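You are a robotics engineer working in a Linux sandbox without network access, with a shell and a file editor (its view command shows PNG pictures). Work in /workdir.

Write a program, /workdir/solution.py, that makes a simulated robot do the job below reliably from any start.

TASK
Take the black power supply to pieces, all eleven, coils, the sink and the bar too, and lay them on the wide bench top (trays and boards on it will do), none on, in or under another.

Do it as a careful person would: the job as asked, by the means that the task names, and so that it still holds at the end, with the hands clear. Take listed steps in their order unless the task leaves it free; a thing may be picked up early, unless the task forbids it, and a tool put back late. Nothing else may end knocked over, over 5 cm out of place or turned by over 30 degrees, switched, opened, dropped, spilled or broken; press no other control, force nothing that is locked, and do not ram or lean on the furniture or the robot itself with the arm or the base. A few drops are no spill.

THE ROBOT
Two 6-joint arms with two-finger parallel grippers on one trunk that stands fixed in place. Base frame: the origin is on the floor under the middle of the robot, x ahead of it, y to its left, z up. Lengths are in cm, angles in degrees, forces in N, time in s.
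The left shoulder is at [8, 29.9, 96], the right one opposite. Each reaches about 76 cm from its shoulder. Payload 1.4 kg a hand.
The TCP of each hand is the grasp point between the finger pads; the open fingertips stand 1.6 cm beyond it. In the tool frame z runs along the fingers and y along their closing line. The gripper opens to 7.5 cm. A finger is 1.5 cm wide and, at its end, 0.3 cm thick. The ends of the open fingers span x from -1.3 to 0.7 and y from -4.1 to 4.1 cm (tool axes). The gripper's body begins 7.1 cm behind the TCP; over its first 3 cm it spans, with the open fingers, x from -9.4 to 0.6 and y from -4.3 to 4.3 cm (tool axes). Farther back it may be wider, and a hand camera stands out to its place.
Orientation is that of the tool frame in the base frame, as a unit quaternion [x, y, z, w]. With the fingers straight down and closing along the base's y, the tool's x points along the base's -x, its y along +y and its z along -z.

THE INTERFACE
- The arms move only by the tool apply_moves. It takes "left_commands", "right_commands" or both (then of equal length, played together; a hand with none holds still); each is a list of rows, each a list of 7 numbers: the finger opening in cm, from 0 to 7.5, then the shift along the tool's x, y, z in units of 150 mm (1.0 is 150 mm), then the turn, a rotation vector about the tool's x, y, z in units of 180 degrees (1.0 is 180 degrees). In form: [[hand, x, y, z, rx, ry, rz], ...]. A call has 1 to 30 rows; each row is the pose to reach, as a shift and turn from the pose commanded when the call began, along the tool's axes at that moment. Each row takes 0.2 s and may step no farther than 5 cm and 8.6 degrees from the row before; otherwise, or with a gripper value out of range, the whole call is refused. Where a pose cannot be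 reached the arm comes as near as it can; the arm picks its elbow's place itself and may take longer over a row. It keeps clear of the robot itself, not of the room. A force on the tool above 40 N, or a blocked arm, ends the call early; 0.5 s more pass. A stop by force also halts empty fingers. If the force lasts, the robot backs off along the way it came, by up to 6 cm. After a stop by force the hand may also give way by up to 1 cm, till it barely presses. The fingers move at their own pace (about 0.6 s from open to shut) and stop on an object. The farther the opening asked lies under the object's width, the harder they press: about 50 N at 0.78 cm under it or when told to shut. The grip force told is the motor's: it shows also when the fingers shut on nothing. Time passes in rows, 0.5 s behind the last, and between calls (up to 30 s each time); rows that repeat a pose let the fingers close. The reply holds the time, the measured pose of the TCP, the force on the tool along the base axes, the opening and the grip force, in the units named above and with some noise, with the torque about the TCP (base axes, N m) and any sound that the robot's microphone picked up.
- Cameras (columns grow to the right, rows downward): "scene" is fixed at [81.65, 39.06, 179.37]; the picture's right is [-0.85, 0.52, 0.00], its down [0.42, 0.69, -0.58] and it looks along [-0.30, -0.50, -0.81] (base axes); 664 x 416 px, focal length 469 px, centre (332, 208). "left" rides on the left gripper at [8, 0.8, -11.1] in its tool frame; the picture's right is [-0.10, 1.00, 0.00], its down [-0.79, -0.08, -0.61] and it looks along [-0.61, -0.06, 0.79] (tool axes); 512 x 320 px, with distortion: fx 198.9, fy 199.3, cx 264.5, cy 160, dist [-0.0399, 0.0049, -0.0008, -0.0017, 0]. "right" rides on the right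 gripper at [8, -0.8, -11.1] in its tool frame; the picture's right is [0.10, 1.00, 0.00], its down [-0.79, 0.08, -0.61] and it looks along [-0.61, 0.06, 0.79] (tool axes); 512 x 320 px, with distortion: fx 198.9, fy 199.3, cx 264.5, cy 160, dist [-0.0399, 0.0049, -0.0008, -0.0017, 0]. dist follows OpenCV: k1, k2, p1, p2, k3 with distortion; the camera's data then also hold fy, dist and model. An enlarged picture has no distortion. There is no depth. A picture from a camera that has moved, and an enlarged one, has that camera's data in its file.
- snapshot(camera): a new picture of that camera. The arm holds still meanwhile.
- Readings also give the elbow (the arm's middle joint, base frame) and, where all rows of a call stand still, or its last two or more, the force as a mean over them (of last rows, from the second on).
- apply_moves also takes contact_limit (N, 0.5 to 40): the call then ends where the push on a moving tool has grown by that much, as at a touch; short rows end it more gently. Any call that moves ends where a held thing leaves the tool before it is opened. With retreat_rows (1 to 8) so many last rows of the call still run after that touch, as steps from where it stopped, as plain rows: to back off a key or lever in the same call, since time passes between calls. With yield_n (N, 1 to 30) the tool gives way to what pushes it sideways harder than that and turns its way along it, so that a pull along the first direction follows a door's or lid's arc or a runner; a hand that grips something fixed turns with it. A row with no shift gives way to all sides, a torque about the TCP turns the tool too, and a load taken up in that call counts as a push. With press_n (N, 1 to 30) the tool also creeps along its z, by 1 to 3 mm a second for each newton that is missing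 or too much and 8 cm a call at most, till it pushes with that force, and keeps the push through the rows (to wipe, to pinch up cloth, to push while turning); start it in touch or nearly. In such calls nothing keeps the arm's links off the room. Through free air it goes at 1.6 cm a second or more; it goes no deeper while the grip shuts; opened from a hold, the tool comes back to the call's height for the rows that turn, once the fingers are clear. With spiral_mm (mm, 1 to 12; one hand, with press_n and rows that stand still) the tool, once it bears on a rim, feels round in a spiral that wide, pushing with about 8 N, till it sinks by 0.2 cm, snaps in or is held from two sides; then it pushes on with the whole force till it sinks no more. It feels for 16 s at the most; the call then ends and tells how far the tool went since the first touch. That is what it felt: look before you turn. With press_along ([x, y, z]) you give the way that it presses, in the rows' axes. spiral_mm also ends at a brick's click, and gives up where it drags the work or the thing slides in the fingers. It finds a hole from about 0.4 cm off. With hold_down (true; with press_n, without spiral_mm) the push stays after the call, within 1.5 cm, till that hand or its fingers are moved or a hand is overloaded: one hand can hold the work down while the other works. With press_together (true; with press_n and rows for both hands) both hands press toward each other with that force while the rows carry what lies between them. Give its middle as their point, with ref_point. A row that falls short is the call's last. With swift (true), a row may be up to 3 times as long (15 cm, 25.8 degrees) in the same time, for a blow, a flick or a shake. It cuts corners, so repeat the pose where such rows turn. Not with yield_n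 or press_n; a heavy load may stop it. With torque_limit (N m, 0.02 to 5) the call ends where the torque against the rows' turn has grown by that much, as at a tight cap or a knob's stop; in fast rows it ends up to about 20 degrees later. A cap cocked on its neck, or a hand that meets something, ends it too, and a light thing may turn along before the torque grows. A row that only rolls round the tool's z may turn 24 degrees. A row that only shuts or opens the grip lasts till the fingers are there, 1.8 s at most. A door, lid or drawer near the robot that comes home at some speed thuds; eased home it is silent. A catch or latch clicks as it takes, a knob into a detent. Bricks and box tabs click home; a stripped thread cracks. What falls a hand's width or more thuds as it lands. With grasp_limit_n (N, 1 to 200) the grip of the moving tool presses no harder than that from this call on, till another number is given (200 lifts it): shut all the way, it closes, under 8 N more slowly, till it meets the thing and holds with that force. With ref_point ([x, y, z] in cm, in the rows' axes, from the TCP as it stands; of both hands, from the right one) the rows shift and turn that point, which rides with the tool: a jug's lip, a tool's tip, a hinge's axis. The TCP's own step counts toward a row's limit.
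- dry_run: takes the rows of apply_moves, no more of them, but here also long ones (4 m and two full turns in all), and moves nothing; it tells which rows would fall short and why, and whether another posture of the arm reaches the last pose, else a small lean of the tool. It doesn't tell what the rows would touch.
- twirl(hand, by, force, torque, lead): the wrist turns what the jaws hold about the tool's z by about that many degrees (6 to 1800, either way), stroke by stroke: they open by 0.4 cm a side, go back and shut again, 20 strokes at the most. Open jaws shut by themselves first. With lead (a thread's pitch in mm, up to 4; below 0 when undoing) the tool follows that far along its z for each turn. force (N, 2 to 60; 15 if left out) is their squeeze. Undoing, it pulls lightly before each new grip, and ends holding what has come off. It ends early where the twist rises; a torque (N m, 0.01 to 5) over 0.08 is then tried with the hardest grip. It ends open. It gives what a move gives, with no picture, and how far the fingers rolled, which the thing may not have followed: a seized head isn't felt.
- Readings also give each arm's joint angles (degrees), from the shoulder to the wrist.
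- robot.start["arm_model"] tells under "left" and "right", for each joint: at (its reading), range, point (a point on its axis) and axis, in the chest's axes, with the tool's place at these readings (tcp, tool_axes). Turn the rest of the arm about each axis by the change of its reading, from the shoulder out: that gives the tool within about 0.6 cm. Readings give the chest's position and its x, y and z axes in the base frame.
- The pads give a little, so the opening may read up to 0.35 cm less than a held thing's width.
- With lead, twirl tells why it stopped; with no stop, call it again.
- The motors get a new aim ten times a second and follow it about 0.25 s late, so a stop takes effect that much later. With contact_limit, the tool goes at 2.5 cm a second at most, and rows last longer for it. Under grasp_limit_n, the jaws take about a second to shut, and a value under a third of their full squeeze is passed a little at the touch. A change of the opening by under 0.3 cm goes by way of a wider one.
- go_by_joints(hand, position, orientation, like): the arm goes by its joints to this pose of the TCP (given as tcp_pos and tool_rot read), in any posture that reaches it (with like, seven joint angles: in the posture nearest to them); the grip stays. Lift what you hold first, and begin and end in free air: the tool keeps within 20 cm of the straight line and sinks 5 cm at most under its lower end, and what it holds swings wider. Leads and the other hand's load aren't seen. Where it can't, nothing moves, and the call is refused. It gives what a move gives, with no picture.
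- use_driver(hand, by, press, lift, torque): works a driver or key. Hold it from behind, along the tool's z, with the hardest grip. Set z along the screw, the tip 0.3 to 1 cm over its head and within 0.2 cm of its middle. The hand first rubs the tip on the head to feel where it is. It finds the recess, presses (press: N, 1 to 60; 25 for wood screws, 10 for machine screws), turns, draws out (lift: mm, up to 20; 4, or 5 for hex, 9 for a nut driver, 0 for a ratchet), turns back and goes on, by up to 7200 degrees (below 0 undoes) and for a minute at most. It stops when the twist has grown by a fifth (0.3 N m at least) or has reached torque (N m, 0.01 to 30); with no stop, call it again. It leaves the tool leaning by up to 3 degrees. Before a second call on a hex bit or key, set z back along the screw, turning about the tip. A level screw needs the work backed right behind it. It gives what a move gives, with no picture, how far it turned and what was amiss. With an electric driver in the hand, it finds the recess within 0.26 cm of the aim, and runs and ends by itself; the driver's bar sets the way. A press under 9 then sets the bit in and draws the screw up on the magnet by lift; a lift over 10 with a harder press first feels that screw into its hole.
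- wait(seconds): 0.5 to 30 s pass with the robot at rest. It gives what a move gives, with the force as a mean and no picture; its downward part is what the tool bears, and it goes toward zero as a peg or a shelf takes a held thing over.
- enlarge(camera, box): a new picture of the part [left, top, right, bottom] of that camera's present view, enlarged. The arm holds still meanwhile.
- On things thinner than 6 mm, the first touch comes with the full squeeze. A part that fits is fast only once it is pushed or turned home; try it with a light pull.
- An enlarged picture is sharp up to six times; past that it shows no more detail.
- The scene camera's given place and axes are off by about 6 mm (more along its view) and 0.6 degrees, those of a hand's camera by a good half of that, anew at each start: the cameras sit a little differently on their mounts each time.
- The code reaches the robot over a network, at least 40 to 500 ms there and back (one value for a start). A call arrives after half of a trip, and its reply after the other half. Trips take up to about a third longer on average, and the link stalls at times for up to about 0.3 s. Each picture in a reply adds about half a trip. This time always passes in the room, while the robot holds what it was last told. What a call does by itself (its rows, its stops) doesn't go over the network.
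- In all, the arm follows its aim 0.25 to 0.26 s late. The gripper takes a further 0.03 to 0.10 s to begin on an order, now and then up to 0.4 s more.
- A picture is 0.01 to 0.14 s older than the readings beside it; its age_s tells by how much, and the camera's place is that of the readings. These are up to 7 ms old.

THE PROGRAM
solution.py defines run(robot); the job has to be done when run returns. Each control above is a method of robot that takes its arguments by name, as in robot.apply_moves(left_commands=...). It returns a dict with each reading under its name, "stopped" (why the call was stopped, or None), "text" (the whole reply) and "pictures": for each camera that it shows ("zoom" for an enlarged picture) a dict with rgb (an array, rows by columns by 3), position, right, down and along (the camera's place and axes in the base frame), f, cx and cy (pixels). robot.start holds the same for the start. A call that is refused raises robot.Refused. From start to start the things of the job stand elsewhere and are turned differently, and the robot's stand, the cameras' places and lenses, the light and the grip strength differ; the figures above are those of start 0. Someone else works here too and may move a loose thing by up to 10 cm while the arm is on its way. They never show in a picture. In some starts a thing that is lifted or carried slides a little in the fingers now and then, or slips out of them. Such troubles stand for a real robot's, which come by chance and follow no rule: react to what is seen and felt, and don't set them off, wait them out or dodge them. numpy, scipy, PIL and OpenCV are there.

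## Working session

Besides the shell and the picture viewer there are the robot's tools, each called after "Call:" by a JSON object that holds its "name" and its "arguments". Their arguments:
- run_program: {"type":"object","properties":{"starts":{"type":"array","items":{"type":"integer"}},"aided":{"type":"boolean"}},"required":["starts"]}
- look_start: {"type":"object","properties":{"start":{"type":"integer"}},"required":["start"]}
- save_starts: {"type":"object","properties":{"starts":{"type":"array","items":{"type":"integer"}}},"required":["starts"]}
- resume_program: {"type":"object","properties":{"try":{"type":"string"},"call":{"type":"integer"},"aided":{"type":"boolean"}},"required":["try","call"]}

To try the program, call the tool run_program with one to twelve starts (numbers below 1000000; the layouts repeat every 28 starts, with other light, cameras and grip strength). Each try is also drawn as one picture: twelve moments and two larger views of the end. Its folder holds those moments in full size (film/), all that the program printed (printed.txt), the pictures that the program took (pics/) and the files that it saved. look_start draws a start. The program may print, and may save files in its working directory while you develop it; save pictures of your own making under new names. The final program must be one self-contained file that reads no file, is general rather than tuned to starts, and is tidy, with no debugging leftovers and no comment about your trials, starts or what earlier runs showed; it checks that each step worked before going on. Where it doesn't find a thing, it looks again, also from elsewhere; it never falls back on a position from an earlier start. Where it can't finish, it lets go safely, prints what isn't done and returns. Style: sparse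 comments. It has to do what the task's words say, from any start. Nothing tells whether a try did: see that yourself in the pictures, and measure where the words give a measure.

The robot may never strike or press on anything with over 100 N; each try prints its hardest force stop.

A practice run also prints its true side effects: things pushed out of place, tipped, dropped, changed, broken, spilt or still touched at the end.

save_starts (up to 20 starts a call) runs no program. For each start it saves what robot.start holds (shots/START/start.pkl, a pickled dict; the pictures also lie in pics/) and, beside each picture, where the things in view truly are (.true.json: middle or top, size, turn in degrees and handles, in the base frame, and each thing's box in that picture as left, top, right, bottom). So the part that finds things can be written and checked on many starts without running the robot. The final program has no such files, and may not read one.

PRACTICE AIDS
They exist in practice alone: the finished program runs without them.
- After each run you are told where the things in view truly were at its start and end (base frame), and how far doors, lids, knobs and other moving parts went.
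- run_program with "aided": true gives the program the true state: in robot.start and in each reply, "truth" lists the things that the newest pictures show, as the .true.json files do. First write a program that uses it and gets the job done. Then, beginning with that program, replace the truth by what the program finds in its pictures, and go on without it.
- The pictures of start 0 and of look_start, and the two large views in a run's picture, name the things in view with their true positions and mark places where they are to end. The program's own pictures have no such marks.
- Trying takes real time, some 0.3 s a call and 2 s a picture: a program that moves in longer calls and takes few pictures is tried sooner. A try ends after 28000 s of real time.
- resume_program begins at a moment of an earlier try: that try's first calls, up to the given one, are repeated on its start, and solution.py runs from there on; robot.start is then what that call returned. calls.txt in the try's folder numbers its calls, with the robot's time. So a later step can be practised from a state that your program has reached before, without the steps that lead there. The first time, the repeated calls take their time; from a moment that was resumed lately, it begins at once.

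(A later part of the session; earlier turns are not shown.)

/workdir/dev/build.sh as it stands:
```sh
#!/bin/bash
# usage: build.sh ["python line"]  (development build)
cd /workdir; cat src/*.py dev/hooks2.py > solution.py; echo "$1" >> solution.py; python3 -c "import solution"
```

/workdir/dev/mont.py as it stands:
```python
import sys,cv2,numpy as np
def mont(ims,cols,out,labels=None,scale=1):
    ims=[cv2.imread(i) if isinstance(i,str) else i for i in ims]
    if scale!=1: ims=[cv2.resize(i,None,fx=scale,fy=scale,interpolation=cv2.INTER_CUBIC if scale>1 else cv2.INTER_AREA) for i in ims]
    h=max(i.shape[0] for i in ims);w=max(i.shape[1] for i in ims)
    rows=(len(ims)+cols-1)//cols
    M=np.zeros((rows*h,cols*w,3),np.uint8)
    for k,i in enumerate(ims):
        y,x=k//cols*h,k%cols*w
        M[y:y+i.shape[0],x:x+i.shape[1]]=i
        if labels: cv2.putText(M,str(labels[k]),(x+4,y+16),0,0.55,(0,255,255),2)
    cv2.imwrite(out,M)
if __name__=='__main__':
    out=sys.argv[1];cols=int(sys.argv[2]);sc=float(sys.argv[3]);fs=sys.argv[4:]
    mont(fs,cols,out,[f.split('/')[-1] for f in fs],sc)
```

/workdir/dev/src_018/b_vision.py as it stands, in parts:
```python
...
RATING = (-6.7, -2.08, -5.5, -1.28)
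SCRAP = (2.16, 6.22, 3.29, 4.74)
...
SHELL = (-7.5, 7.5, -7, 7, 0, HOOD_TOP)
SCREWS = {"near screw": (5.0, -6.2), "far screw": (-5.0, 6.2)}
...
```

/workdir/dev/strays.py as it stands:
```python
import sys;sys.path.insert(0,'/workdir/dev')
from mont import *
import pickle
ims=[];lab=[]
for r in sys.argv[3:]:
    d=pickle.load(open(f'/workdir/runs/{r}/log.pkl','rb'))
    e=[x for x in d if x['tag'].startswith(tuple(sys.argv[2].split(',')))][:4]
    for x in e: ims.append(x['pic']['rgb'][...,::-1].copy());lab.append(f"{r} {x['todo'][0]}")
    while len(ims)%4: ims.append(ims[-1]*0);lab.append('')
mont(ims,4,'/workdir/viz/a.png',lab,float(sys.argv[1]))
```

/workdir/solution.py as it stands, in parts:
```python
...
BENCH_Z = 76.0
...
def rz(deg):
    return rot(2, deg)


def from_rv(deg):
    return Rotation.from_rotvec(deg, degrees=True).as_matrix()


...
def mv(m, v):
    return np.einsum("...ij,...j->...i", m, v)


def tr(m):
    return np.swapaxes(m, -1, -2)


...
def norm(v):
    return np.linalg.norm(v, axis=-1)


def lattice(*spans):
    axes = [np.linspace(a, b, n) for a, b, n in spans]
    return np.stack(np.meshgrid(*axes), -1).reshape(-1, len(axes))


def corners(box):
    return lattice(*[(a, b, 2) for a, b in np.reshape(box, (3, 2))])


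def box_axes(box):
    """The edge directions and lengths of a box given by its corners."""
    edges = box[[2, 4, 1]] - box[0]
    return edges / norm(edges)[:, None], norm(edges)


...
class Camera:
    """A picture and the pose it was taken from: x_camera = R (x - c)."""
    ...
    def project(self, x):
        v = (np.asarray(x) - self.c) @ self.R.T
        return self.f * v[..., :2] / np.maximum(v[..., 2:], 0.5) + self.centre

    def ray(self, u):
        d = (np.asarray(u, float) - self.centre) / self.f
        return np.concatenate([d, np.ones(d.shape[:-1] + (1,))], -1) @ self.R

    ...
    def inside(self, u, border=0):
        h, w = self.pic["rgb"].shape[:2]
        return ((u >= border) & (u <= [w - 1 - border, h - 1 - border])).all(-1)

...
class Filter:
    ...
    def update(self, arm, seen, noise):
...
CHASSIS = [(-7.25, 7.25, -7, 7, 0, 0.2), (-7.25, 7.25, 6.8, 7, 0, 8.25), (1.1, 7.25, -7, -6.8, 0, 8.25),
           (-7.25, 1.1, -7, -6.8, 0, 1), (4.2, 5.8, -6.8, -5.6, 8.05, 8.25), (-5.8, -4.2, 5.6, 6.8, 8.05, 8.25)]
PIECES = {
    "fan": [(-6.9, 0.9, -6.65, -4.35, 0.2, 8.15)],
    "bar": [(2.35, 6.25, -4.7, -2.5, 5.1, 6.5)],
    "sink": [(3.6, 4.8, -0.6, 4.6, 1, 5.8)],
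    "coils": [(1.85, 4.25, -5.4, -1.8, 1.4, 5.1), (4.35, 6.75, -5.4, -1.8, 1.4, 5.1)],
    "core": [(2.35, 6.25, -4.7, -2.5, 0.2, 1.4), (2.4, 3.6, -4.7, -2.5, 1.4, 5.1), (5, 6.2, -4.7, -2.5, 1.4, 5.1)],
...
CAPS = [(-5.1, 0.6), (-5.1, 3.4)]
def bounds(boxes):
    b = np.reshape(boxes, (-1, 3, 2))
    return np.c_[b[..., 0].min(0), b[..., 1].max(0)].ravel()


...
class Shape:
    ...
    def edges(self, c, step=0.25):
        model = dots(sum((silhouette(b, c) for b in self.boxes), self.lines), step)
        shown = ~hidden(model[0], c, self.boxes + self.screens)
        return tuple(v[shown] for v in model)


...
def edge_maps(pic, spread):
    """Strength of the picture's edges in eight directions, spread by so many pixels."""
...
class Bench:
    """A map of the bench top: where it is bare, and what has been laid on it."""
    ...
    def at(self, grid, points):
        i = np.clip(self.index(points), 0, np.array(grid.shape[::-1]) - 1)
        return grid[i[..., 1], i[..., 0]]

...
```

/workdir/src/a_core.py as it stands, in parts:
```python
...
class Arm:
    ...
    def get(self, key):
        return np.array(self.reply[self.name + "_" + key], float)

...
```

View /workdir/viz/a.png

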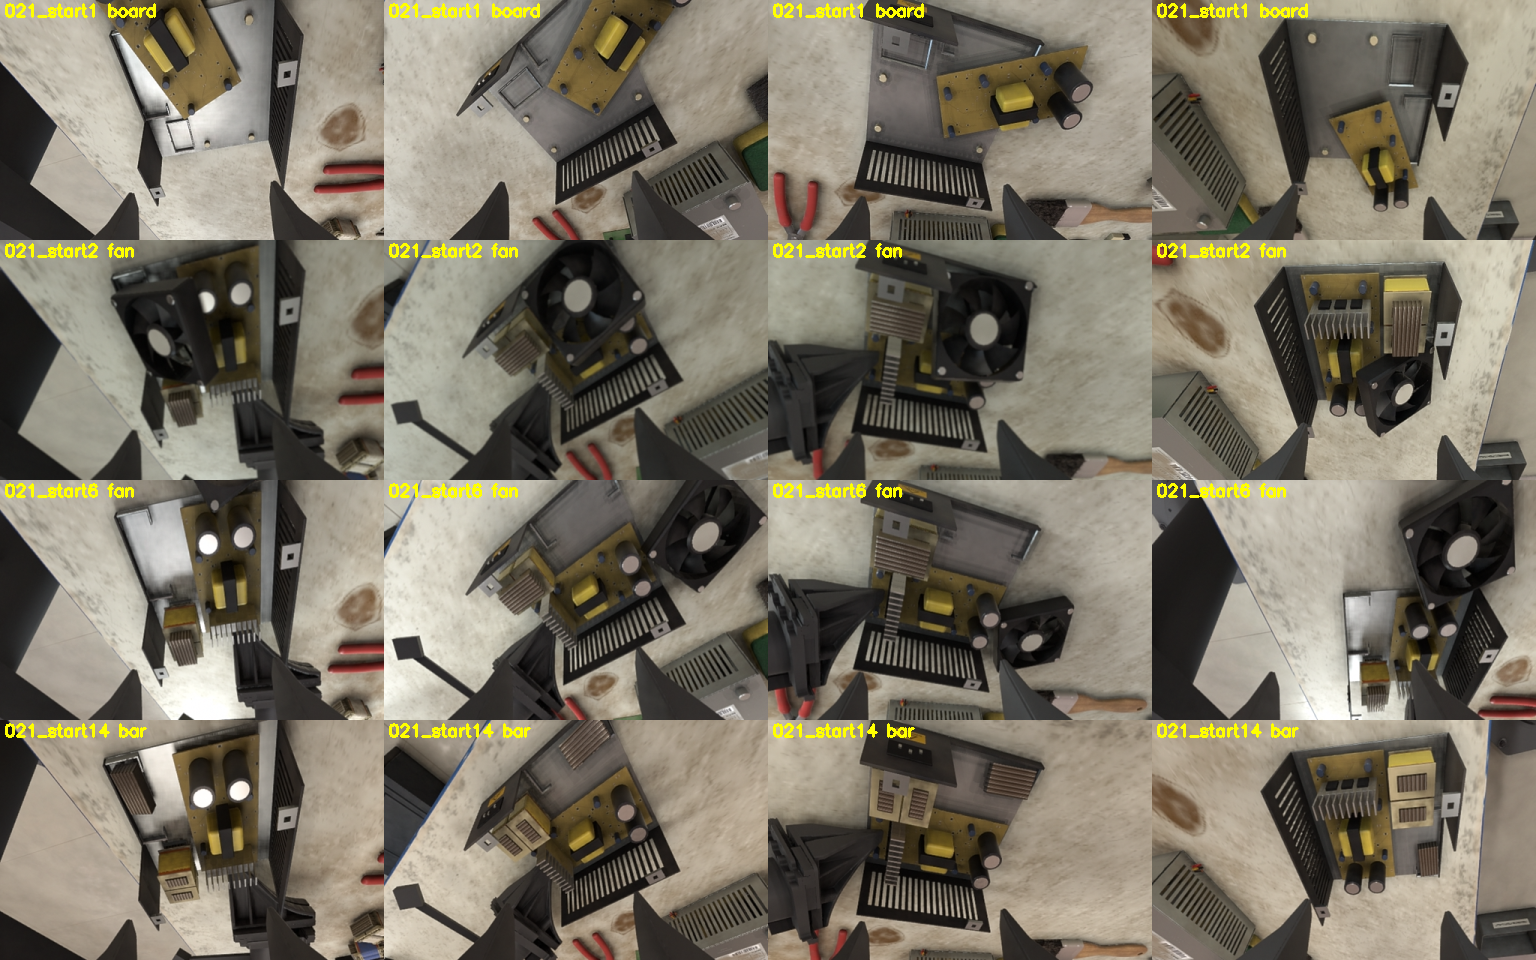

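```bash
cd /workdir; python3 dev/strays.py 0.75 stray 021_start17 021_start26 021_start20 021_start18 021_start11 021_start12
```

```text
(no output)
```

View /workdir/viz/a.png

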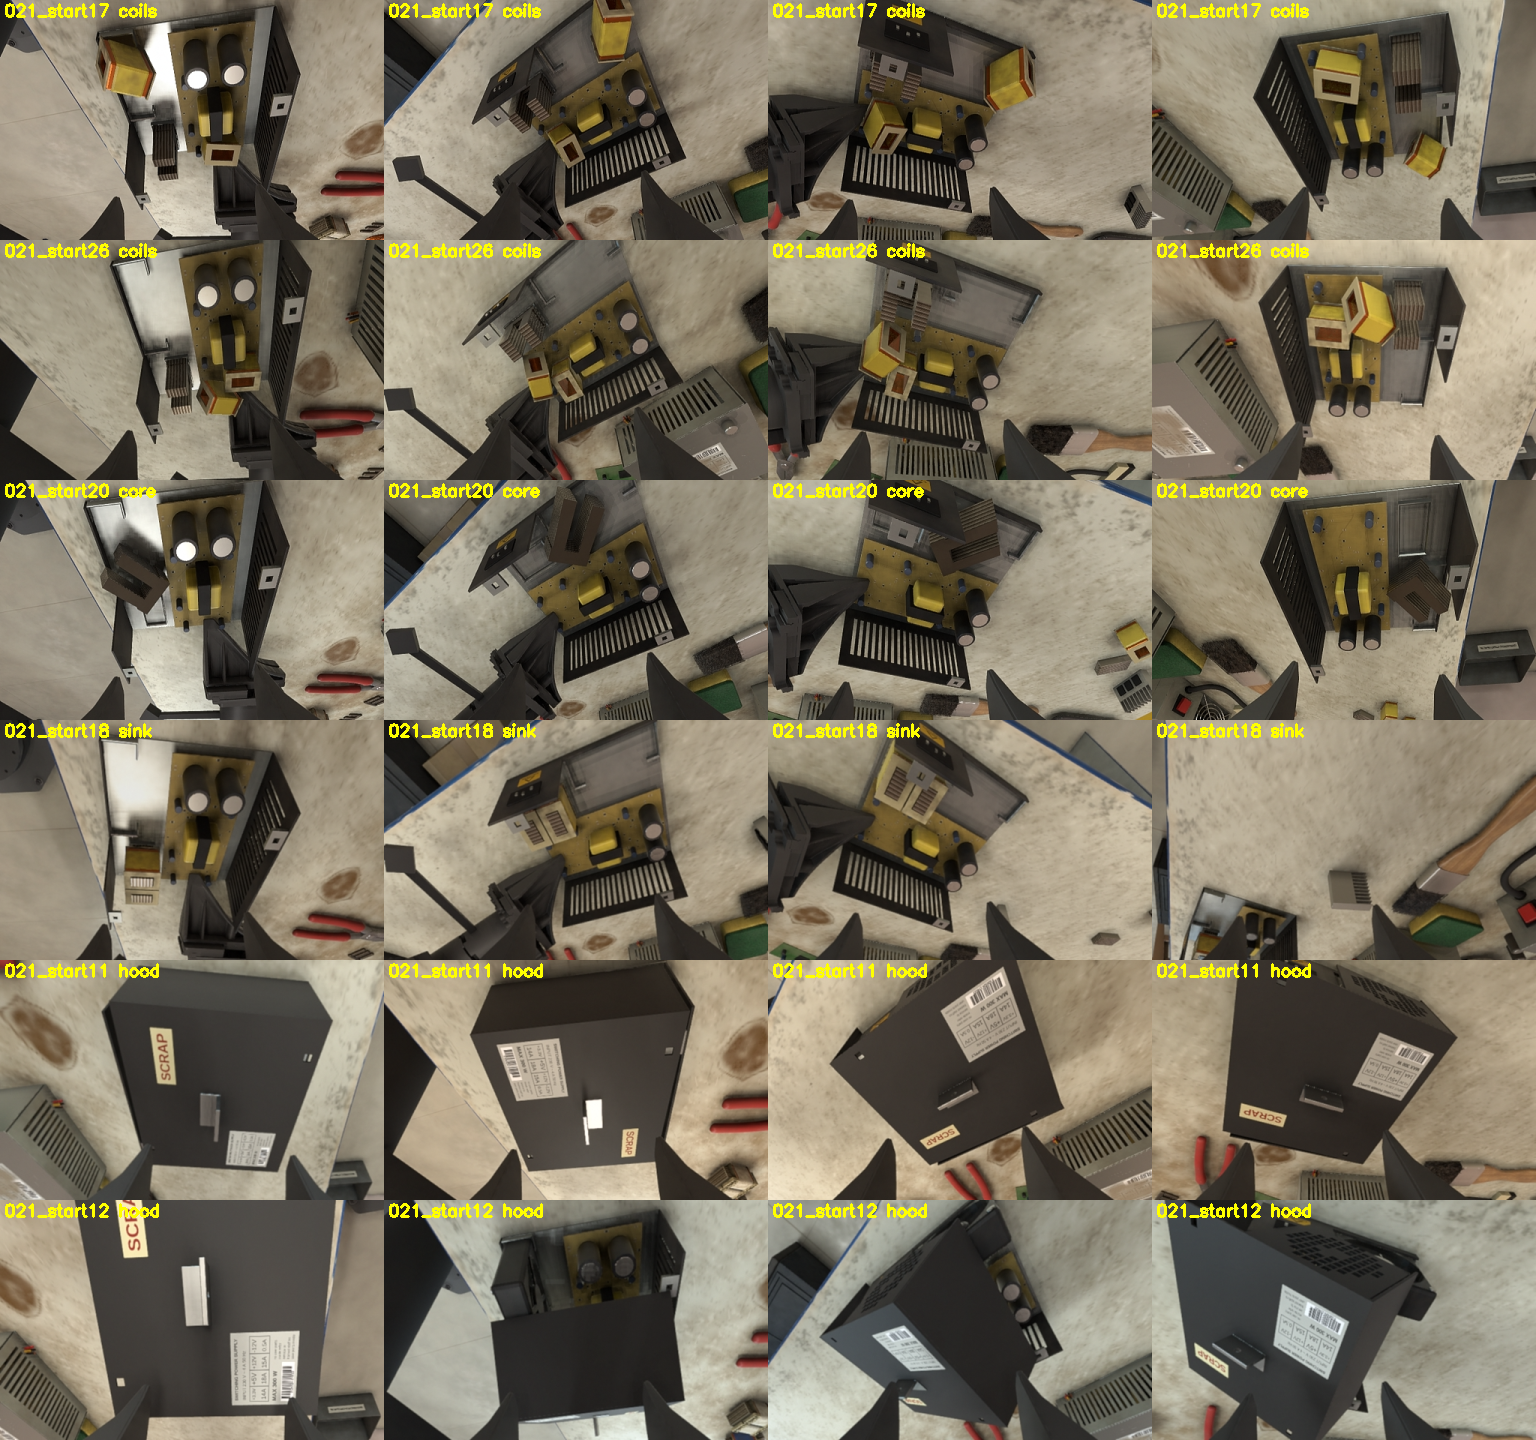

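```bash
cd /workdir; python3 - <<'EOF'
import pickle,numpy as np
np.set_printoptions(precision=2,suppress=True,linewidth=200)
for r in ['021_start1','021_start2','021_start6','021_start14','021_start17','021_start26','021_start20','021_start18','021_start11','021_start12','019_start21','019_start8','020_start21']:
    d=pickle.load(open(f'runs/{r}/log.pkl','rb'))
    e=[x for x in d if x['tag'].startswith('stray')]
    if not e: print(r,'none');continue
    key={'coils':'coil','bar':'bar','core':'core','board':'circuit'}.get(e[0]['todo'][0],e[0]['todo'][0])
    seen={}
    for x in e:
        T=x['truth'];T=T.get('things',[]) if isinstance(T,dict) else T or []
        for t in T:
            if key in t['name'] or 'chassis' in t['name']: seen[(t['name'],tuple(t['centre']))]=(t['size'],t['yaw'],t['tilt'])
    print(r,[(x['side'][0],x['tag']) for x in e],e[0]['x'][42:]);[print('   ',k,v) for k,v in seen.items()]
print(e[0]['pic'].keys(), e[0]['pic']['rgb'].shape)
EOF
ls runs/021_start2/*.pkl
```

```text
021_start1 [('l', 'stray'), ('l', 'stray'), ('l', 'stray'), ('r', 'stray')] [ 41.18   1.97 -99.76]
    ('black supply chassis', (40.1, 2.5, 80.1)) ([14.5, 14.0, 8.3], -97.0, 0)
    ('supply circuit board', (39.1, 9.2, 78.8)) ([13.6, 6.8, 3.8], -75.0, 7)
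021_start2 [('l', 'stray'), ('l', 'stray'), ('l', 'stray'), ('r', 'stray')] [ 42.26   1.82 -96.48]
    ('black supply chassis', (42.7, 2.2, 80.1)) ([14.5, 14.0, 8.3], -97.0, 0)
    ('dusty supply fan', (39.8, 5.4, 80.0)) ([8.0, 2.5, 8.0], -91.0, 53)
021_start6 [('l', 'stray'), ('l', 'stray'), ('l', 'stray'), ('l', 'stray2'), ('l', 'stray2'), ('l', 'stray2'), ('r', 'stray')] [ 42.74   2.75 -96.83]
    ('black supply chassis', (43.2, 2.7, 80.1)) ([14.5, 14.0, 8.3], -97.0, 0)
    ('dusty supply fan', (47.9, 14.0, 77.7)) ([8.0, 2.5, 8.0], -73.0, 92)
    ('dusty supply fan', (47.9, 14.1, 77.7)) ([8.0, 2.5, 8.0], -73.0, 92)
021_start14 [('l', 'stray'), ('l', 'stray'), ('l', 'stray'), ('r', 'stray')] [ 45.46  -0.79 -97.52]
    ('black supply chassis', (44.0, -0.6, 80.1)) ([14.5, 14.0, 8.3], -97.0, 0)
    ('leaved steel bar', (39.3, 4.7, 77.1)) ([3.9, 2.2, 1.2], 87.0, 161)
    ('leaved steel bar', (39.1, 4.7, 76.8)) ([3.9, 2.2, 1.2], 88.0, 180)
021_start17 [('l', 'stray'), ('l', 'stray'), ('l', 'stray'), ('r', 'stray')] [ 49.94   3.78 -94.36]
    ('black supply chassis', (49.5, 3.7, 80.1)) ([14.5, 14.0, 8.3], -94.0, 0)
    ('taped choke coil', (44.8, 9.6, 78.6)) ([2.4, 3.6, 3.7], -126.0, 76)
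    ('taped choke coil', (51.6, -0.6, 79.1)) ([2.4, 3.6, 3.7], -106.0, 157)
    ('taped choke coil', (51.2, -1.4, 78.8)) ([2.4, 3.6, 3.7], -111.0, 180)
021_start26 [('l', 'stray'), ('l', 'stray'), ('l', 'stray'), ('r', 'stray')] [ 43.24   2.76 -98.38]
    ('black supply chassis', (43.4, 2.6, 80.1)) ([14.5, 14.0, 8.3], -99.0, 0)
    ('taped choke coil', (46.1, -1.2, 78.8)) ([2.4, 3.6, 3.7], -104.0, 180)
    ('taped choke coil', (43.1, -2.9, 80.1)) ([2.4, 3.6, 3.7], -124.0, 105)
    ('taped choke coil', (42.3, -2.1, 79.9)) ([2.4, 3.6, 3.7], -136.0, 66)
021_start20 [('l', 'stray'), ('l', 'stray'), ('l', 'stray'), ('r', 'stray')] [ 49.41   4.93 -96.08]
    ('black supply chassis', (48.0, 6.0, 80.1)) ([14.5, 14.0, 8.3], -94.0, 0)
    ('leaved steel core', (43.6, 7.4, 77.9)) ([3.9, 2.2, 5.1], -141.0, 87)
021_start18 [('l', 'stray'), ('l', 'stray'), ('l', 'stray'), ('l', 'stray2'), ('l', 'stray2'), ('l', 'stray2'), ('r', 'stray')] [ 54.65  12.87 -95.28]
    ('black supply chassis', (53.0, 13.5, 80.1)) ([14.5, 14.0, 8.3], -97.0, 0)
    ('comb heat sink', (63.7, 30.1, 78.6)) ([1.2, 5.2, 4.8], -75.0, 90)
021_start11 [('r', 'stray'), ('l', 'stray'), ('l', 'stray'), ('l', 'stray')] [  43.2     2.73 -101.11]
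    ('black supply chassis', (43.5, 2.7, 80.1)) ([14.5, 14.0, 8.3], -100.0, 0)
    ('black supply hood', (42.9, 2.6, 81.4)) ([15.0, 14.0, 10.3], -102.0, 0)
    ('brass hood screw', (43.0, 51.5, 77.1)) ([1.3, 1.3, 2.2], -11.0, 0)
    ('brass hood screw', (43.8, 56.7, 77.1)) ([1.3, 1.3, 2.2], -169.0, 0)
    ('supply hood', (70.0, 10.0, 80.4)) ([15.1, 14.0, 8.1], -90.0, 0)
021_start12 [('r', 'stray'), ('l', 'stray'), ('l', 'stray'), ('l', 'stray')] [ 44.5    2.68 -97.61]
    ('black supply chassis', (44.3, 2.3, 80.1)) ([14.5, 14.0, 8.3], -98.0, 0)
    ('black supply hood', (43.2, -2.0, 84.5)) ([15.0, 14.0, 10.3], -96.0, 34)
    ('brass hood screw', (46.0, 54.7, 77.1)) ([1.3, 1.3, 2.2], 2.0, 0)
    ('supply hood', (75.0, 10.0, 80.4)) ([15.1, 14.0, 8.1], -90.0, 0)
019_start21 [('l', 'stray'), ('l', 'stray'), ('l', 'stray'), ('l', 'stray'), ('l', 'stray'), ('l', 'stray')] [  48.07    3.26 -104.69]
    ('black supply chassis', (48.7, 3.1, 80.1)) ([14.5, 14.0, 8.3], -105.0, 0)
    ('dusty supply fan', (60.1, 43.7, 80.0)) ([8.0, 2.5, 8.0], -23.0, 0)
019_start8 [('l', 'stray'), ('l', 'stray'), ('l', 'stray'), ('l', 'stray'), ('l', 'stray'), ('l', 'stray')] [  48.94    2.92 -103.39]
    ('black supply chassis', (49.5, 2.7, 80.1)) ([14.5, 14.0, 8.3], -104.0, 0)
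    ('dusty supply fan', (48.2, 45.4, 77.2)) ([8.0, 2.5, 8.0], -4.0, 90)
020_start21 [('l', 'stray'), ('l', 'stray'), ('l', 'stray'), ('l', 'stray'), ('l', 'stray'), ('l', 'stray')] [  48.05    3.4  -104.31]
    ('black supply chassis', (48.7, 3.2, 80.1)) ([14.5, 14.0, 8.3], -104.0, 0)
    ('dusty supply fan', (62.7, 49.1, 77.2)) ([8.0, 2.5, 8.0], -20.0, 90)
dict_keys(['position', 'right', 'down', 'along', 'f', 'cx', 'cy', 'age_s', 'rgb']) (320, 512, 3)
runs/021_start2/log.pkl
runs/021_start2/state_132.pkl
runs/021_start2/state_16.pkl
runs/021_start2/state_164.pkl
runs/021_start2/state_198.pkl
runs/021_start2/state_212.pkl
runs/021_start2/state_83.pkl
```

```bash
cd /workdir; cat dev/ed.py; cat > dev/search_proto.py <<'EOF'
from solution import *
from scipy.ndimage import gaussian_filter

def centred(boxes):
    b = np.reshape(boxes, (-1, 3, 2))
    return (b - bounds(b).reshape(3, 2).mean(1)[:, None]).reshape(-1, 6)

def signed_distance(points, boxes):
    least = points[..., 2] - BENCH_Z
    for box in boxes:
        axes, size = box_axes(box)
        d = np.abs((points - box.mean(0)) @ axes.T) - size / 2
        least = np.minimum(least, norm(np.maximum(d, 0)) + np.minimum(d.max(-1), 0))
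    return least

class View:
    """A picture at half its size, with the known box that each pixel shows and its depth."""
    BINS = (14, 24, 24)

    def __init__(self, cam, boxes):
        self.cam = cam
        h, w = cam.pic["rgb"].shape[:2]
        rgb = np.log(cv2.resize(cam.pic["rgb"].astype(np.float32), (w // 2, h // 2), interpolation=cv2.INTER_AREA) + 12)
        tone = rgb @ [[1.4, 20, 6], [1.4, -20, 6], [1.4, 0, -12]] + [-10.5, 10, 6]
        self.colours = np.ravel_multi_index(np.moveaxis(tone.astype(int), 2, 0), self.BINS, mode="clip")
        self.rays = rays = cam.ray(np.dstack(np.meshgrid(np.arange(w // 2), np.arange(h // 2))) * 2 + 0.5)
        self.depth = (BENCH_Z - cam.c[2]) / np.minimum(rays[..., 2], -0.01)
        self.labels = np.full(self.depth.shape, -1)
        for i, box in enumerate(boxes):
            axes, size = box_axes(box)
            d, c = rays @ axes.T + 1e-9, axes @ (box.mean(0) - cam.c)
            near, far = (c / d - np.abs(size / 2 / d)).max(2), (c / d + np.abs(size / 2 / d)).min(2)
            hit = (0 < near) & (near < far) & (near < self.depth)
            self.depth[hit], self.labels[hit] = near[hit], i
        v = rays @ cam.R.T * 199 + [264.5, 160, 0]
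        fingers = (v[..., 1] > 118) & (np.abs(np.abs(v[..., 0] - 266) - 52 - 0.55 * (v[..., 1] - 118)) < 20 + 0.55 * (v[..., 1] - 118))
        self.depth[fingers], self.labels[fingers] = 0, -3

def palette(colours, blur):
    counts = np.bincount(colours, minlength=np.prod(View.BINS)).reshape(View.BINS)
    return gaussian_filter(counts / max(len(colours), 1), blur, mode="nearest").ravel()

def skin(boxes, spacing):
    """Points on the boxes' faces, their outward normals scaled by area, and the box of each."""
    rows = []
    for part, box in enumerate(np.reshape(boxes, (-1, 3, 2))):
        size = np.ptp(box, axis=1)
        for k, side in np.ndindex(3, 2):
            n = np.maximum(np.round(size / spacing), 1).astype(int)
            spans = [(a + s / m / 2, b - s / m / 2, m) for (a, b), s, m in zip(box, size, n)]
            spans[k] = (box[k, side], box[k, side], 1)
            points = lattice(*spans)
            normal = np.eye(3)[k] * (2 * side - 1) * size.prod() / size[k] / len(points)
            rows += [(*p, *normal, part) for p in points]
    rows = np.array(rows, np.float32)
    return rows[:, :3], rows[:, 3:6], rows[:, 6].astype(int)

def rims(boxes, spacing):
    rows = []
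    for b in np.reshape(boxes, (-1, 3, 2)):
        for k, s, t in np.ndindex(3, 2, 2):
            i, j = (k + 1) % 3, (k + 2) % 3
            n = max(int(round(np.ptp(b[k]) / spacing)), 1)
            for a in (np.arange(n) + 0.5) / n:
                p = np.zeros(3); p[[k, i, j]] = b[k, 0] + a * np.ptp(b[k]), b[i, s], b[j, t]
                rows.append(np.r_[p, np.eye(3)[k] * np.ptp(b[k]) / n, np.eye(3)[i] * (2 * s - 1), np.eye(3)[j] * (2 * t - 1)])
    return np.array(rows, np.float32).reshape(-1, 4, 3).transpose(1, 0, 2)

def search(cams, known, boxes, palettes, centre, reach, bench, EW=1.0, dbg=None):
    rng = np.random.default_rng(0)
    size = np.ptp(bounds(boxes).reshape(3, 2), axis=1)
    spacing = np.sqrt(size @ np.roll(size, 1) / 60)
    points, normals, parts = skin(boxes, spacing)
    rim, along, side_a, side_b = rims(boxes, spacing * 1.2)
    area = norm(normals).sum() / 4
    views = [View(cam, known) for cam in cams]
    for view in views:
        ground = view.cam.c + view.rays * view.depth[..., None]
        view.labels[(view.labels == -1) & ~bench.at(bench.bare, ground)] = -2
        usual = np.zeros(view.depth.shape)
        for label in np.unique(view.labels):
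            mask = view.labels == label
            near = cv2.dilate(mask.astype(np.uint8), np.ones((5, 5))) > 0
            usual[near] = np.maximum(usual[near], palette(view.colours[mask], (0.8, 0.7, 0.7))[view.colours[near]])
        view.odds = np.array([np.clip(np.log((p[view.colours] + 2e-4) / (usual + 2e-4)), -2, 2) for p in palettes], np.float32)
        view.edges = edge_maps(view.cam.pic, 1)
    grid = lattice((-reach, reach, int(reach * 4) + 1), (-reach, reach, int(reach * 4) + 1), (0, 16, 33)) + [*centre[:2], BENCH_Z]
    field = signed_distance(grid, known)
    n = int(reach * 4) + 1

    def lookup(view, x):
        v = (x - view.cam.c.astype(np.float32)) @ view.cam.R.T.astype(np.float32)
        u = np.float32(view.cam.f) * v[..., :2] / np.maximum(v[..., 2:], 0.5) + (view.cam.centre + 0.5).astype(np.float32)
        ok = view.cam.inside(u)
        u = (u * ok[..., None]).astype(np.int32)
        return u[..., 1], u[..., 0], ok & (v[..., 2] < view.depth[u[..., 1] // 2, u[..., 0] // 2] + 0.5), v

    def score(R, t, edge):
        R, t = R.astype(np.float32), t.astype(np.float32)
        x, total = points @ tr(R) + t[:, None], 0
        for view in views:
            row, column, ok, _ = lookup(view, x)
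            eye = mv(tr(R), view.cam.c - t).astype(np.float32)
            facing = np.maximum(eye @ normals.T - (points * normals).sum(1), 0) / norm(eye)[:, None]
            total += (view.odds[parts, row // 2, column // 2] * ok * facing).sum(1) / area
            if edge:
                row, column, ok, v = lookup(view, rim @ tr(R) + t[:, None])
                d = along @ tr(R) @ view.cam.R.T.astype(np.float32)
                d = d[..., :2] - v[..., :2] * d[..., 2:] / v[..., 2:]
                turn = np.round(np.arctan2(d[..., 1], d[..., 0]) / np.pi * 8 + 4).astype(int) % 8
                ok &= (eye @ side_a.T > (rim * side_a).sum(1)) != (eye @ side_b.T > (rim * side_b).sum(1))
                total += edge * ((view.edges[turn, row, column] - 0.15) * ok * norm(d)).sum(1) / (norm(along).sum() * 0.4)
        i = np.clip(np.round((x - grid[0]) * 2).astype(int), 0, [n - 1, n - 1, 32])
        gap = np.minimum(field[(i[..., 1] * n + i[..., 0]) * 33 + i[..., 2]], x[..., 2] - BENCH_Z).min(1)
        return total / len(views) - 0.5 * np.maximum(np.abs(gap - 0.1) - 0.3, 0)

    free = grid[(field > 0.2) & (field < size.max() / 2 + 0.5)]
    votes = 0
    for view in views:
        row, column, ok, _ = lookup(view, free.astype(np.float32))
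        k = int(np.median(size) * view.cam.f / norm(view.cam.c - centre) / 3) + 1
        votes = votes + cv2.blur(view.odds.max(0), (k, k))[row // 2, column // 2] * ok
    top = np.argsort(-votes)[:1500]
    t = free[top[(rng.random(2400) ** 2 * len(top)).astype(int)]]
    R = Rotation.random(len(t), rng).as_matrix()
    for keep, rounds, wide, edge in ((2400, 2, 1, 0), (600, 6, 0.7, 0), (200, 14, 0.45, EW), (60, 30, 0.25, EW), (16, 50, 0.1, EW)):
        best = score(R, t, edge)
        order = np.argsort(-best)[:keep]
        R, t, best = R[order], t[order], best[order]
        for _ in range(rounds):
            k = wide * rng.random((keep, 1))
            S, s = from_rv(rng.normal(0, 30, (keep, 3)) * k) @ R, t + rng.normal(0, 0.3 + size.max() / 8, (keep, 3)) * k
            new = score(S, s, edge)
            better = new > best
            R[better], t[better], best[better] = S[better], s[better], new[better]
    k = best.argmax()
    if dbg is not None: dbg.extend(views)
    return best[k], R[k], t[k]
EOF
cat > dev/search_test.py <<'EOF'
import sys,pickle,time,glob,re
sys.path[:0]=['/workdir','/workdir/dev']
from search_proto import *
from mont import mont
np.set_printoptions(precision=2,suppress=True,linewidth=200)
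CAPB=[(x-.8,x+.8,y-.8,y+.8,1,4.4) for x,y in CAPS]
def parts(n): return PIECES[n]+(CAPB if n=='board' else [])
def case(r,tag='stray'):
    d=pickle.load(open(f'/workdir/runs/{r}/log.pkl','rb'))
    e=[x for x in d if x['tag'] in tag.split(',') and x['side']=='left']
    todo=e[0]['todo'];name=todo[0];x=e[0]['x'];Rs,ts=rz(x[44]),np.r_[x[42:44],76]
    st=sorted(glob.glob(f'/workdir/runs/{r}/state_*.pkl'),key=lambda f:int(re.findall(r'(\d+)\.pkl',f)[0]))[-1]
    bench=Bench();bench.__dict__.update(pickle.load(open(st,'rb'))[1])
    W=lambda b:corners(b)@Rs.T+ts
    rest=[n for n in PIECES if n in todo[1:]]
    known=[W(b) for b in CHASSIS+[b for n in rest for b in parts(n)]]+list(bench.laid.values())
    own=parts(name) if name!='coils' else PIECES['coils'][:1]
    cols=[[] for _ in own]
    for s in [s for s in d if s['tag']=='sight' and s['side']=='left' and s['n']<e[0]['n'] and 'hood' not in s['todo']][-4:]:
        c=Camera(s['pic'],*s['seen']);c=Camera(s['pic'],c.R@Rs.T,Rs@c.c+ts)
        v=View(c,[W(b) for b in own]+[W(b) for b in CHASSIS+[b for n in PIECES if n in s['todo'] for b in parts(n) if b not in own]])
        for i in range(len(own)): cols[i].append(v.colours[cv2.erode((v.labels==i).astype(np.uint8),np.ones((3,3)))>0])
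    cols=[np.concatenate(c) for c in cols];allc=np.concatenate(cols)
    pal=[palette(np.r_[c,allc[::8]],(1.5,1,1)) for c in cols]
    cams=[Camera(s['pic'],*s['cam']) for s in e]
    key={'coils':'coil','board':'circuit'}.get(name,name);tru={}
    for s in e:
        T=s['truth'];T=T.get('things',[]) if isinstance(T,dict) else T or []
        for t in T:
            if key in t['name']: tru[tuple(t['centre'])]=t
    ch=[t['centre'] for s in d[::-1] for t in ((s['truth'].get('things',[]) if isinstance(s['truth'],dict) else s['truth']) or []) if 'chassis' in t['name']][0]
    off=np.r_[ts[:2]-ch[:2],0]
    return name,cams,known,centred(own),pal,bench,ts,[(np.array(k)+off,t['yaw'],t['tilt']) for k,t in tru.items()]
def draw(im,cam,box,col):
    u=cam.project(box)
    for a in range(8):
        for b in (1,2,4):
            if not a&b: cv2.line(im,tuple((u[a]*8).astype(int)),tuple((u[a|b]*8).astype(int)),col,1,cv2.LINE_AA,3)
if __name__=='__main__':
    ims=[]
    for a in sys.argv[1:]:
        r,_,tag=a.partition(':');name,cams,known,boxes,pal,bench,ts,tru=case(r,tag or 'stray')
        centre=ts if not tag and r.startswith('021') else tru[0][0]+[3,-2,0]
        if r.startswith(('019','020')): cams=cams[3:]
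        found=[];dbg=[]
        for _ in range(2 if name=='coils' else 1):
            t0=time.time();s,R,t=search(cams,known+found,boxes,pal,centre,15,bench,dbg=dbg)
            found+=[corners(b)@R.T+t for b in boxes]
            print(a,name,'score %.2f'%s,t,'tilt %.0f'%np.degrees(np.arccos(R[2,2])),'%.1fs'%(time.time()-t0),'| truth',tru)
        for k,c in enumerate(cams[:3]):
            im=c.pic['rgb'][...,::-1].copy()
            for b in found: draw(im,c,b,(0,255,0))
            ims.append(im)
        ims.append(cv2.cvtColor(cv2.resize(((dbg[1].odds.max(0)+2)*63).astype(np.uint8),None,fx=2,fy=2),cv2.COLOR_GRAY2BGR))
    mont(ims,4,'/workdir/viz/a.png',None,0.7)
EOF
dev/build.sh ""; python3 dev/search_test.py 021_start1 021_start2 021_start6 021_start14 021_start17 021_start26 021_start20 021_start18:stray2
```

```text
def sub(f,a,b,n=1):
    f='/workdir/src/'+f;s=open(f).read();assert s.count(a)>=1,(f,a);open(f,'w').write(s.replace(a,b) if n==0 else s.replace(a,b,n))
def between(f,a,b,new):
    f='/workdir/src/'+f;s=open(f).read();i=s.index(a);j=s.index(b,i) if b else len(s);open(f,'w').write(s[:i]+new+s[j:])
A,B,C,D='a_core.py','b_vision.py','c_bench.py','d_job.py'
021_start1 board score 0.65 [39.87  8.73 78.61] tilt 9 5.1s | truth [(array([40.18,  8.67, 78.8 ]), -75.0, 7)]
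021_start2 fan score 0.70 [ 46.76 -10.09  78.93] tilt 55 4.1s | truth [(array([39.36,  5.02, 80.  ]), -91.0, 52)]
021_start6 fan score 0.47 [46.28 -8.69 81.56] tilt 66 4.3s | truth [(array([47.44, 14.05, 77.7 ]), -73.0, 92)]
021_start14 bar score 0.56 [40.77  4.88 77.13] tilt 18 4.3s | truth [(array([40.76,  4.51, 77.1 ]), 87.0, 161)]
021_start17 coils score 0.03 [36.66 16.96 78.38] tilt 59 4.2s | truth [(array([45.24,  9.68, 78.6 ]), -126.0, 76), (array([52.04, -0.52, 79.1 ]), -106.0, 157)]
021_start17 coils score 0.02 [35.3  13.73 81.21] tilt 173 4.1s | truth [(array([45.24,  9.68, 78.6 ]), -126.0, 76), (array([52.04, -0.52, 79.1 ]), -106.0, 157)]
021_start26 coils score 0.52 [53.79 -5.9  77.39] tilt 87 4.4s | truth [(array([45.94, -1.04, 78.8 ]), -104.0, 180), (array([42.94, -2.74, 80.1 ]), -124.0, 105)]
021_start26 coils score 0.00 [27.92 16.37 78.33] tilt 123 4.1s | truth [(array([45.94, -1.04, 78.8 ]), -104.0, 180), (array([42.94, -2.74, 80.1 ]), -124.0, 105)]
021_start20 core score 0.13 [56.86 -3.25 87.  ] tilt 164 5.1s | truth [(array([45.01,  6.33, 77.9 ]), -141.0, 87)]
021_start18:stray2 sink score 0.81 [64.48 30.44 78.54] tilt 88 4.5s | truth [(array([65.35, 29.47, 78.6 ]), -75.0, 90)]
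```

View /workdir/viz/a.png

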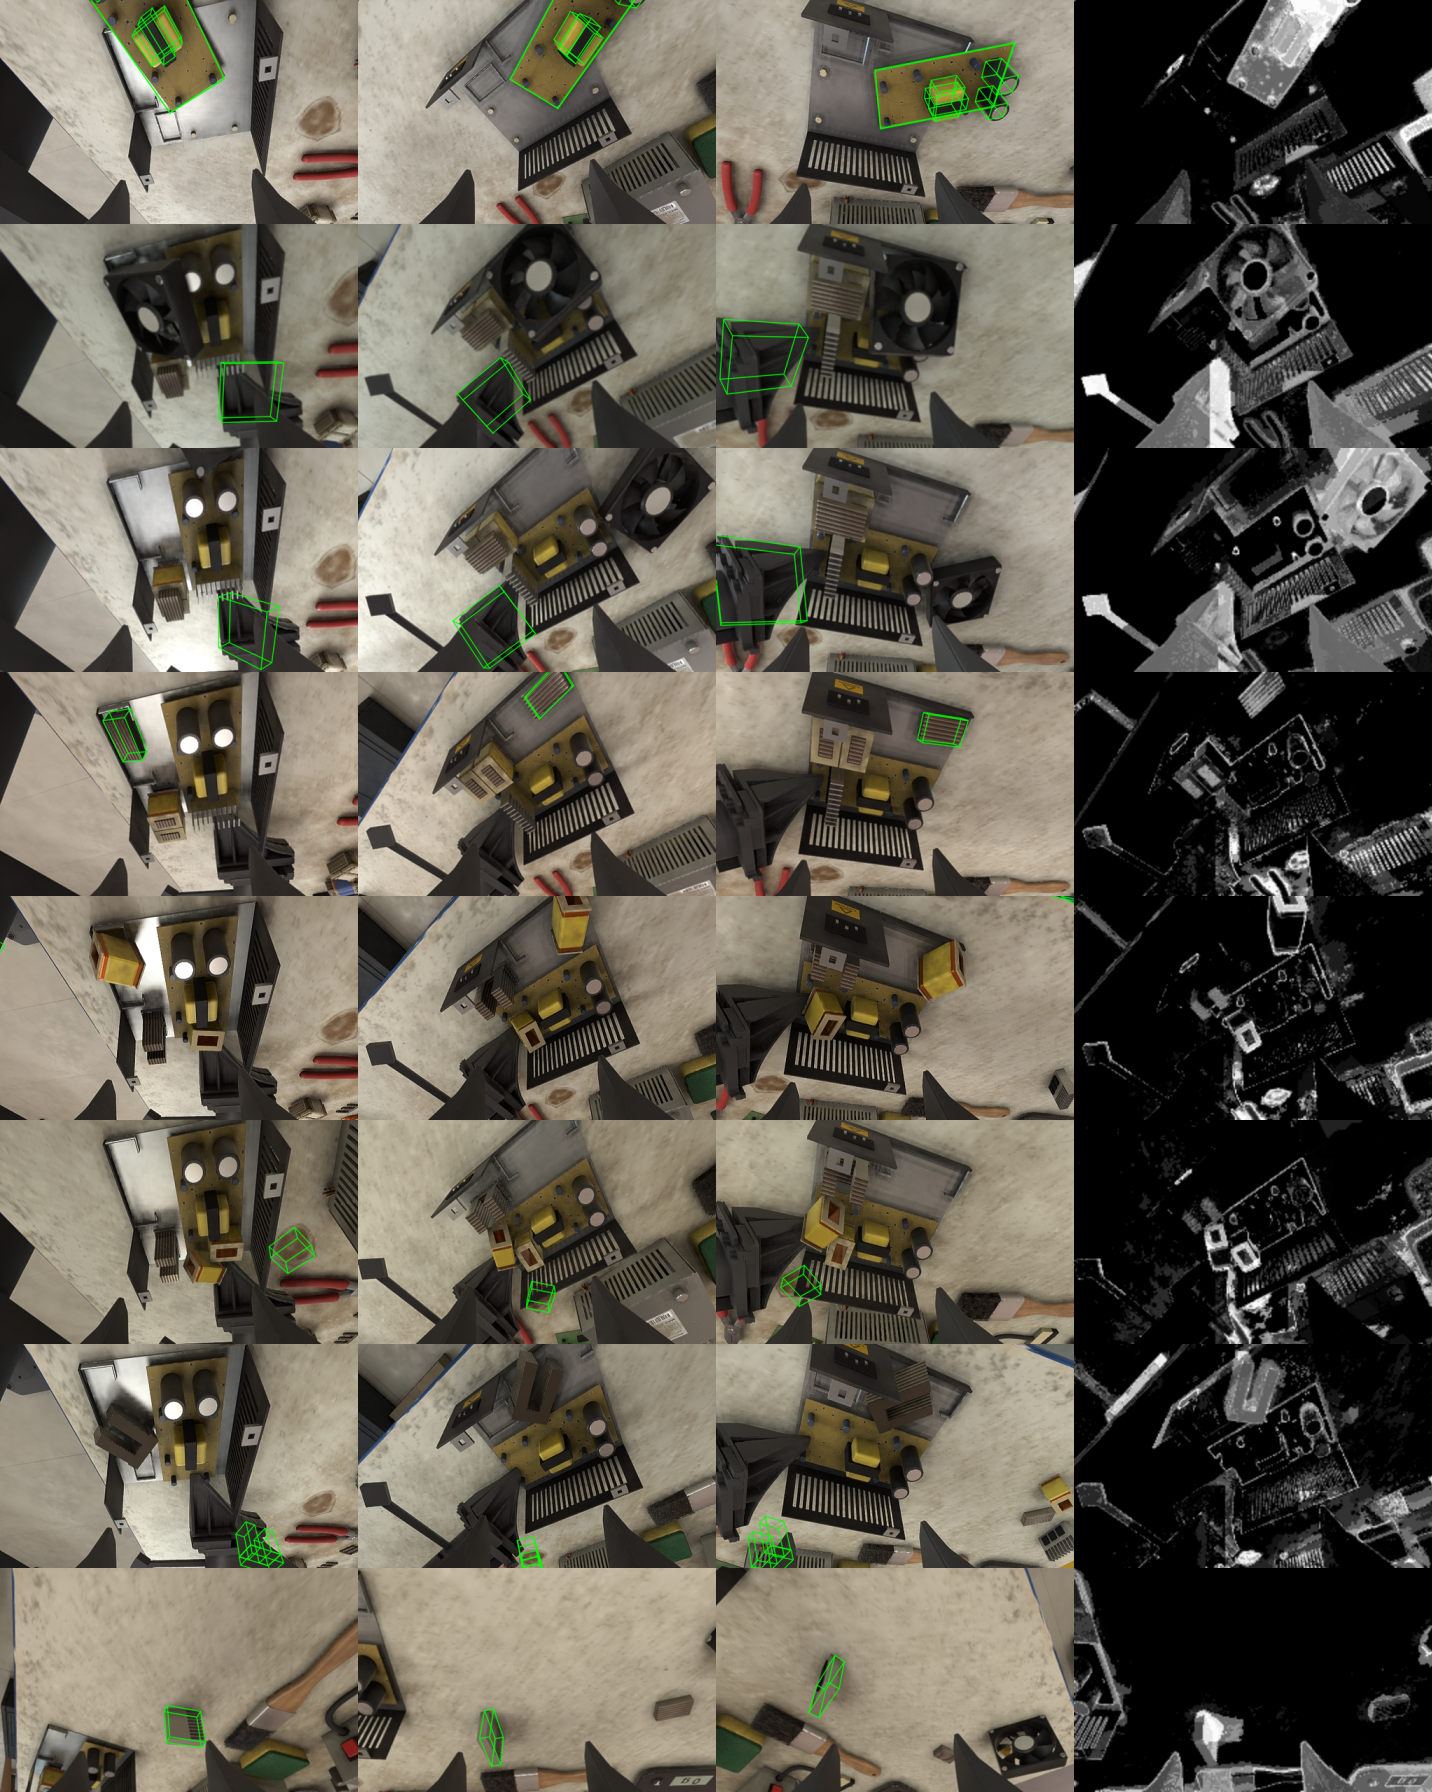

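```bash
cd /workdir; cat > dev/colours.py <<'EOF'
from search_test import *
acc={}
def take(name,cam,own,others,bench):
    v=View(cam,own+others);h,w=v.labels.shape
    rgb=np.log(cv2.resize(cam.pic['rgb'].astype(np.float32),(w,h),interpolation=cv2.INTER_AREA)+12)
    g=cam.c+v.rays*v.depth[...,None];m=(v.labels==-1)&bench.at(bench.bare,g)
    if m.sum()<500: return
    wh=np.median(rgb[m],0);acc.setdefault('white',[]).append(wh[None])
    for i in range(len(own)):
        acc.setdefault(name[i],[]).append((rgb-wh)[cv2.erode((v.labels==i).astype(np.uint8),np.ones((3,3)))>0][::3])
for r in sorted(glob.glob('/workdir/runs/021_*')+glob.glob('/workdir/runs/019_*')):
    d=pickle.load(open(r+'/log.pkl','rb'))
    st=sorted(glob.glob(r+'/state_*.pkl'),key=lambda f:int(re.findall(r'(\d+)\.pkl',f)[0]))[-1]
    bench=Bench();bench.__dict__.update(pickle.load(open(st,'rb'))[1])
    S=[s for s in d if s['tag']=='sight']
    for s in S[1:4]+S[8::3]:
        x=s['x'];Rs,ts=rz(x[44]),np.r_[x[42:44],76];W=lambda b:corners(b)@Rs.T+ts
        c=Camera(s['pic'],*s['seen']);c=Camera(s['pic'],c.R@Rs.T,Rs@c.c+ts)
        if 'hood' in s['todo']:
            own=[('hood',SHELL),('rating',(*RATING,8.4,8.45)),('scrap',(*SCRAP,8.4,8.45))]+[('screw',(x-.5,x+.5,y-.5,y+.5,8.9,9.9)) for n,(x,y) in SCREWS.items() if n in s['todo']]
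            take([o[0] for o in own],c,[W(o[1]) for o in own],[],bench)
        else:
            own=[(n+(str(min(i,3)) if n=='board' else ''),b) for n in PIECES if n in s['todo'] for i,b in enumerate(parts(n))]
            take([o[0] for o in own],c,[W(o[1]) for o in own],[W(b) for b in CHASSIS],bench)
M=np.array([[1/3,1,.5],[1/3,-1,.5],[1/3,0,-1]])
for k,v in acc.items():
    v=(np.concatenate(v)@M).astype(np.float32)
    if k=='white': print(k,v.mean(0),v.std(0));continue
    _,l,c=cv2.kmeans(v*np.float32([1,4,3]),4,None,(3,30,.01),3,cv2.KMEANS_PP_CENTERS);l=l.ravel()
    print(k,len(v),' | '.join('%.2f %s ±%s'%((l==i).mean(),v[l==i].mean(0),v[l==i].std(0)) for i in np.argsort(-np.bincount(l))))
EOF
cd dev; time python3 colours.py
```

```text
white [5.16 0.05 0.15] [0.09 0.02 0.04]
hood 431078 0.56 [-1.02  0.   -0.07] ±[0.07 0.02 0.02] | 0.39 [-1.23  0.02 -0.05] ±[0.13 0.02 0.02] | 0.05 [-0.65 -0.01 -0.06] ±[0.19 0.02 0.03] | 0.00 [-0.86  0.17  0.63] ±[0.35 0.04 0.25]
rating 42002 0.43 [-0.09 -0.01 -0.06] ±[0.04 0.01 0.01] | 0.35 [ 0.05 -0.02 -0.07] ±[0.08 0.01 0.01] | 0.18 [-0.25 -0.   -0.06] ±[0.05 0.01 0.01] | 0.05 [-0.49  0.   -0.05] ±[0.14 0.01 0.02]
scrap 7032 0.56 [0.03 0.04 0.14] ±[0.08 0.03 0.01] | 0.28 [-0.22  0.16  0.22] ±[0.12 0.04 0.04] | 0.13 [-0.49  0.32  0.34] ±[0.11 0.06 0.05] | 0.04 [-0.86  0.63  0.54] ±[0.17 0.14 0.1 ]
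screw 3023 0.58 [-0.68  0.27  1.02] ±[0.23 0.03 0.06] | 0.20 [-1.79  0.31  0.93] ±[0.22 0.05 0.16] | 0.18 [-0.72  0.22  0.76] ±[0.34 0.04 0.1 ] | 0.04 [-0.15 -0.    0.12] ±[0.42 0.03 0.14]
fan 7990 0.35 [-1.11  0.01 -0.05] ±[0.15 0.03 0.04] | 0.30 [-1.56 -0.08 -0.17] ±[0.16 0.03 0.04] | 0.24 [-1.79 -0.03 -0.08] ±[0.18 0.03 0.05] | 0.10 [-0.57  0.03 -0.04] ±[0.15 0.03 0.03]
bar 5425 0.32 [-0.93  0.09  0.14] ±[0.1  0.03 0.04] | 0.31 [-0.7   0.08  0.07] ±[0.08 0.02 0.02] | 0.22 [-0.47  0.06  0.03] ±[0.1  0.02 0.02] | 0.14 [-1.2   0.12  0.19] ±[0.17 0.03 0.04]
sink 10865 0.41 [-0.55 -0.01 -0.02] ±[0.15 0.03 0.05] | 0.37 [-1.03  0.01  0.01] ±[0.16 0.03 0.04] | 0.14 [-1.63 -0.05 -0.1 ] ±[0.23 0.03 0.06] | 0.07 [-1.07  0.08  0.26] ±[0.18 0.02 0.12]
coils 17871 0.36 [-0.34  0.05  0.16] ±[0.15 0.02 0.06] | 0.33 [-0.41  0.07  0.69] ±[0.22 0.06 0.09] | 0.25 [-0.85  0.09  0.16] ±[0.19 0.04 0.09] | 0.07 [-0.95  0.48  0.92] ±[0.19 0.09 0.19]
core 3431 0.41 [-0.62  0.05  0.07] ±[0.14 0.03 0.03] | 0.34 [-0.95  0.1   0.14] ±[0.12 0.03 0.04] | 0.13 [-1.05 -0.03 -0.06] ±[0.16 0.04 0.06] | 0.13 [-1.5   0.06  0.09] ±[0.22 0.04 0.06]
board0 55541 0.53 [-0.55  0.12  0.47] ±[0.12 0.01 0.04] | 0.31 [-0.99  0.11  0.43] ±[0.18 0.01 0.04] | 0.10 [-0.9   0.07  0.25] ±[0.27 0.02 0.08] | 0.07 [-1.06 -0.05 -0.16] ±[0.27 0.05 0.12]
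board1 4849 0.76 [-1.38  0.   -0.06] ±[0.11 0.03 0.03] | 0.10 [-1.94  0.03  0.04] ±[0.26 0.04 0.08] | 0.08 [-1.06  0.09  0.63] ±[0.45 0.03 0.12] | 0.06 [-1.76  0.1   0.38] ±[0.3  0.05 0.11]
board2 6693 0.35 [-0.3   0.08  0.73] ±[0.1  0.02 0.04] | 0.24 [-0.73  0.12  0.82] ±[0.15 0.01 0.05] | 0.21 [-0.33  0.07  0.6 ] ±[0.16 0.02 0.06] | 0.20 [-0.87  0.11  0.7 ] ±[0.16 0.02 0.05]
board3 12876 0.34 [-1.22 -0.   -0.05] ±[0.17 0.03 0.06] | 0.30 [-0.27  0.05 -0.01] ±[0.15 0.02 0.02] | 0.21 [-1.67  0.01 -0.  ] ±[0.18 0.03 0.06] | 0.15 [-1.5   0.06  0.18] ±[0.25 0.02 0.08]
real	0m43.907s
user	0m41.033s
sys	0m1.151s
```

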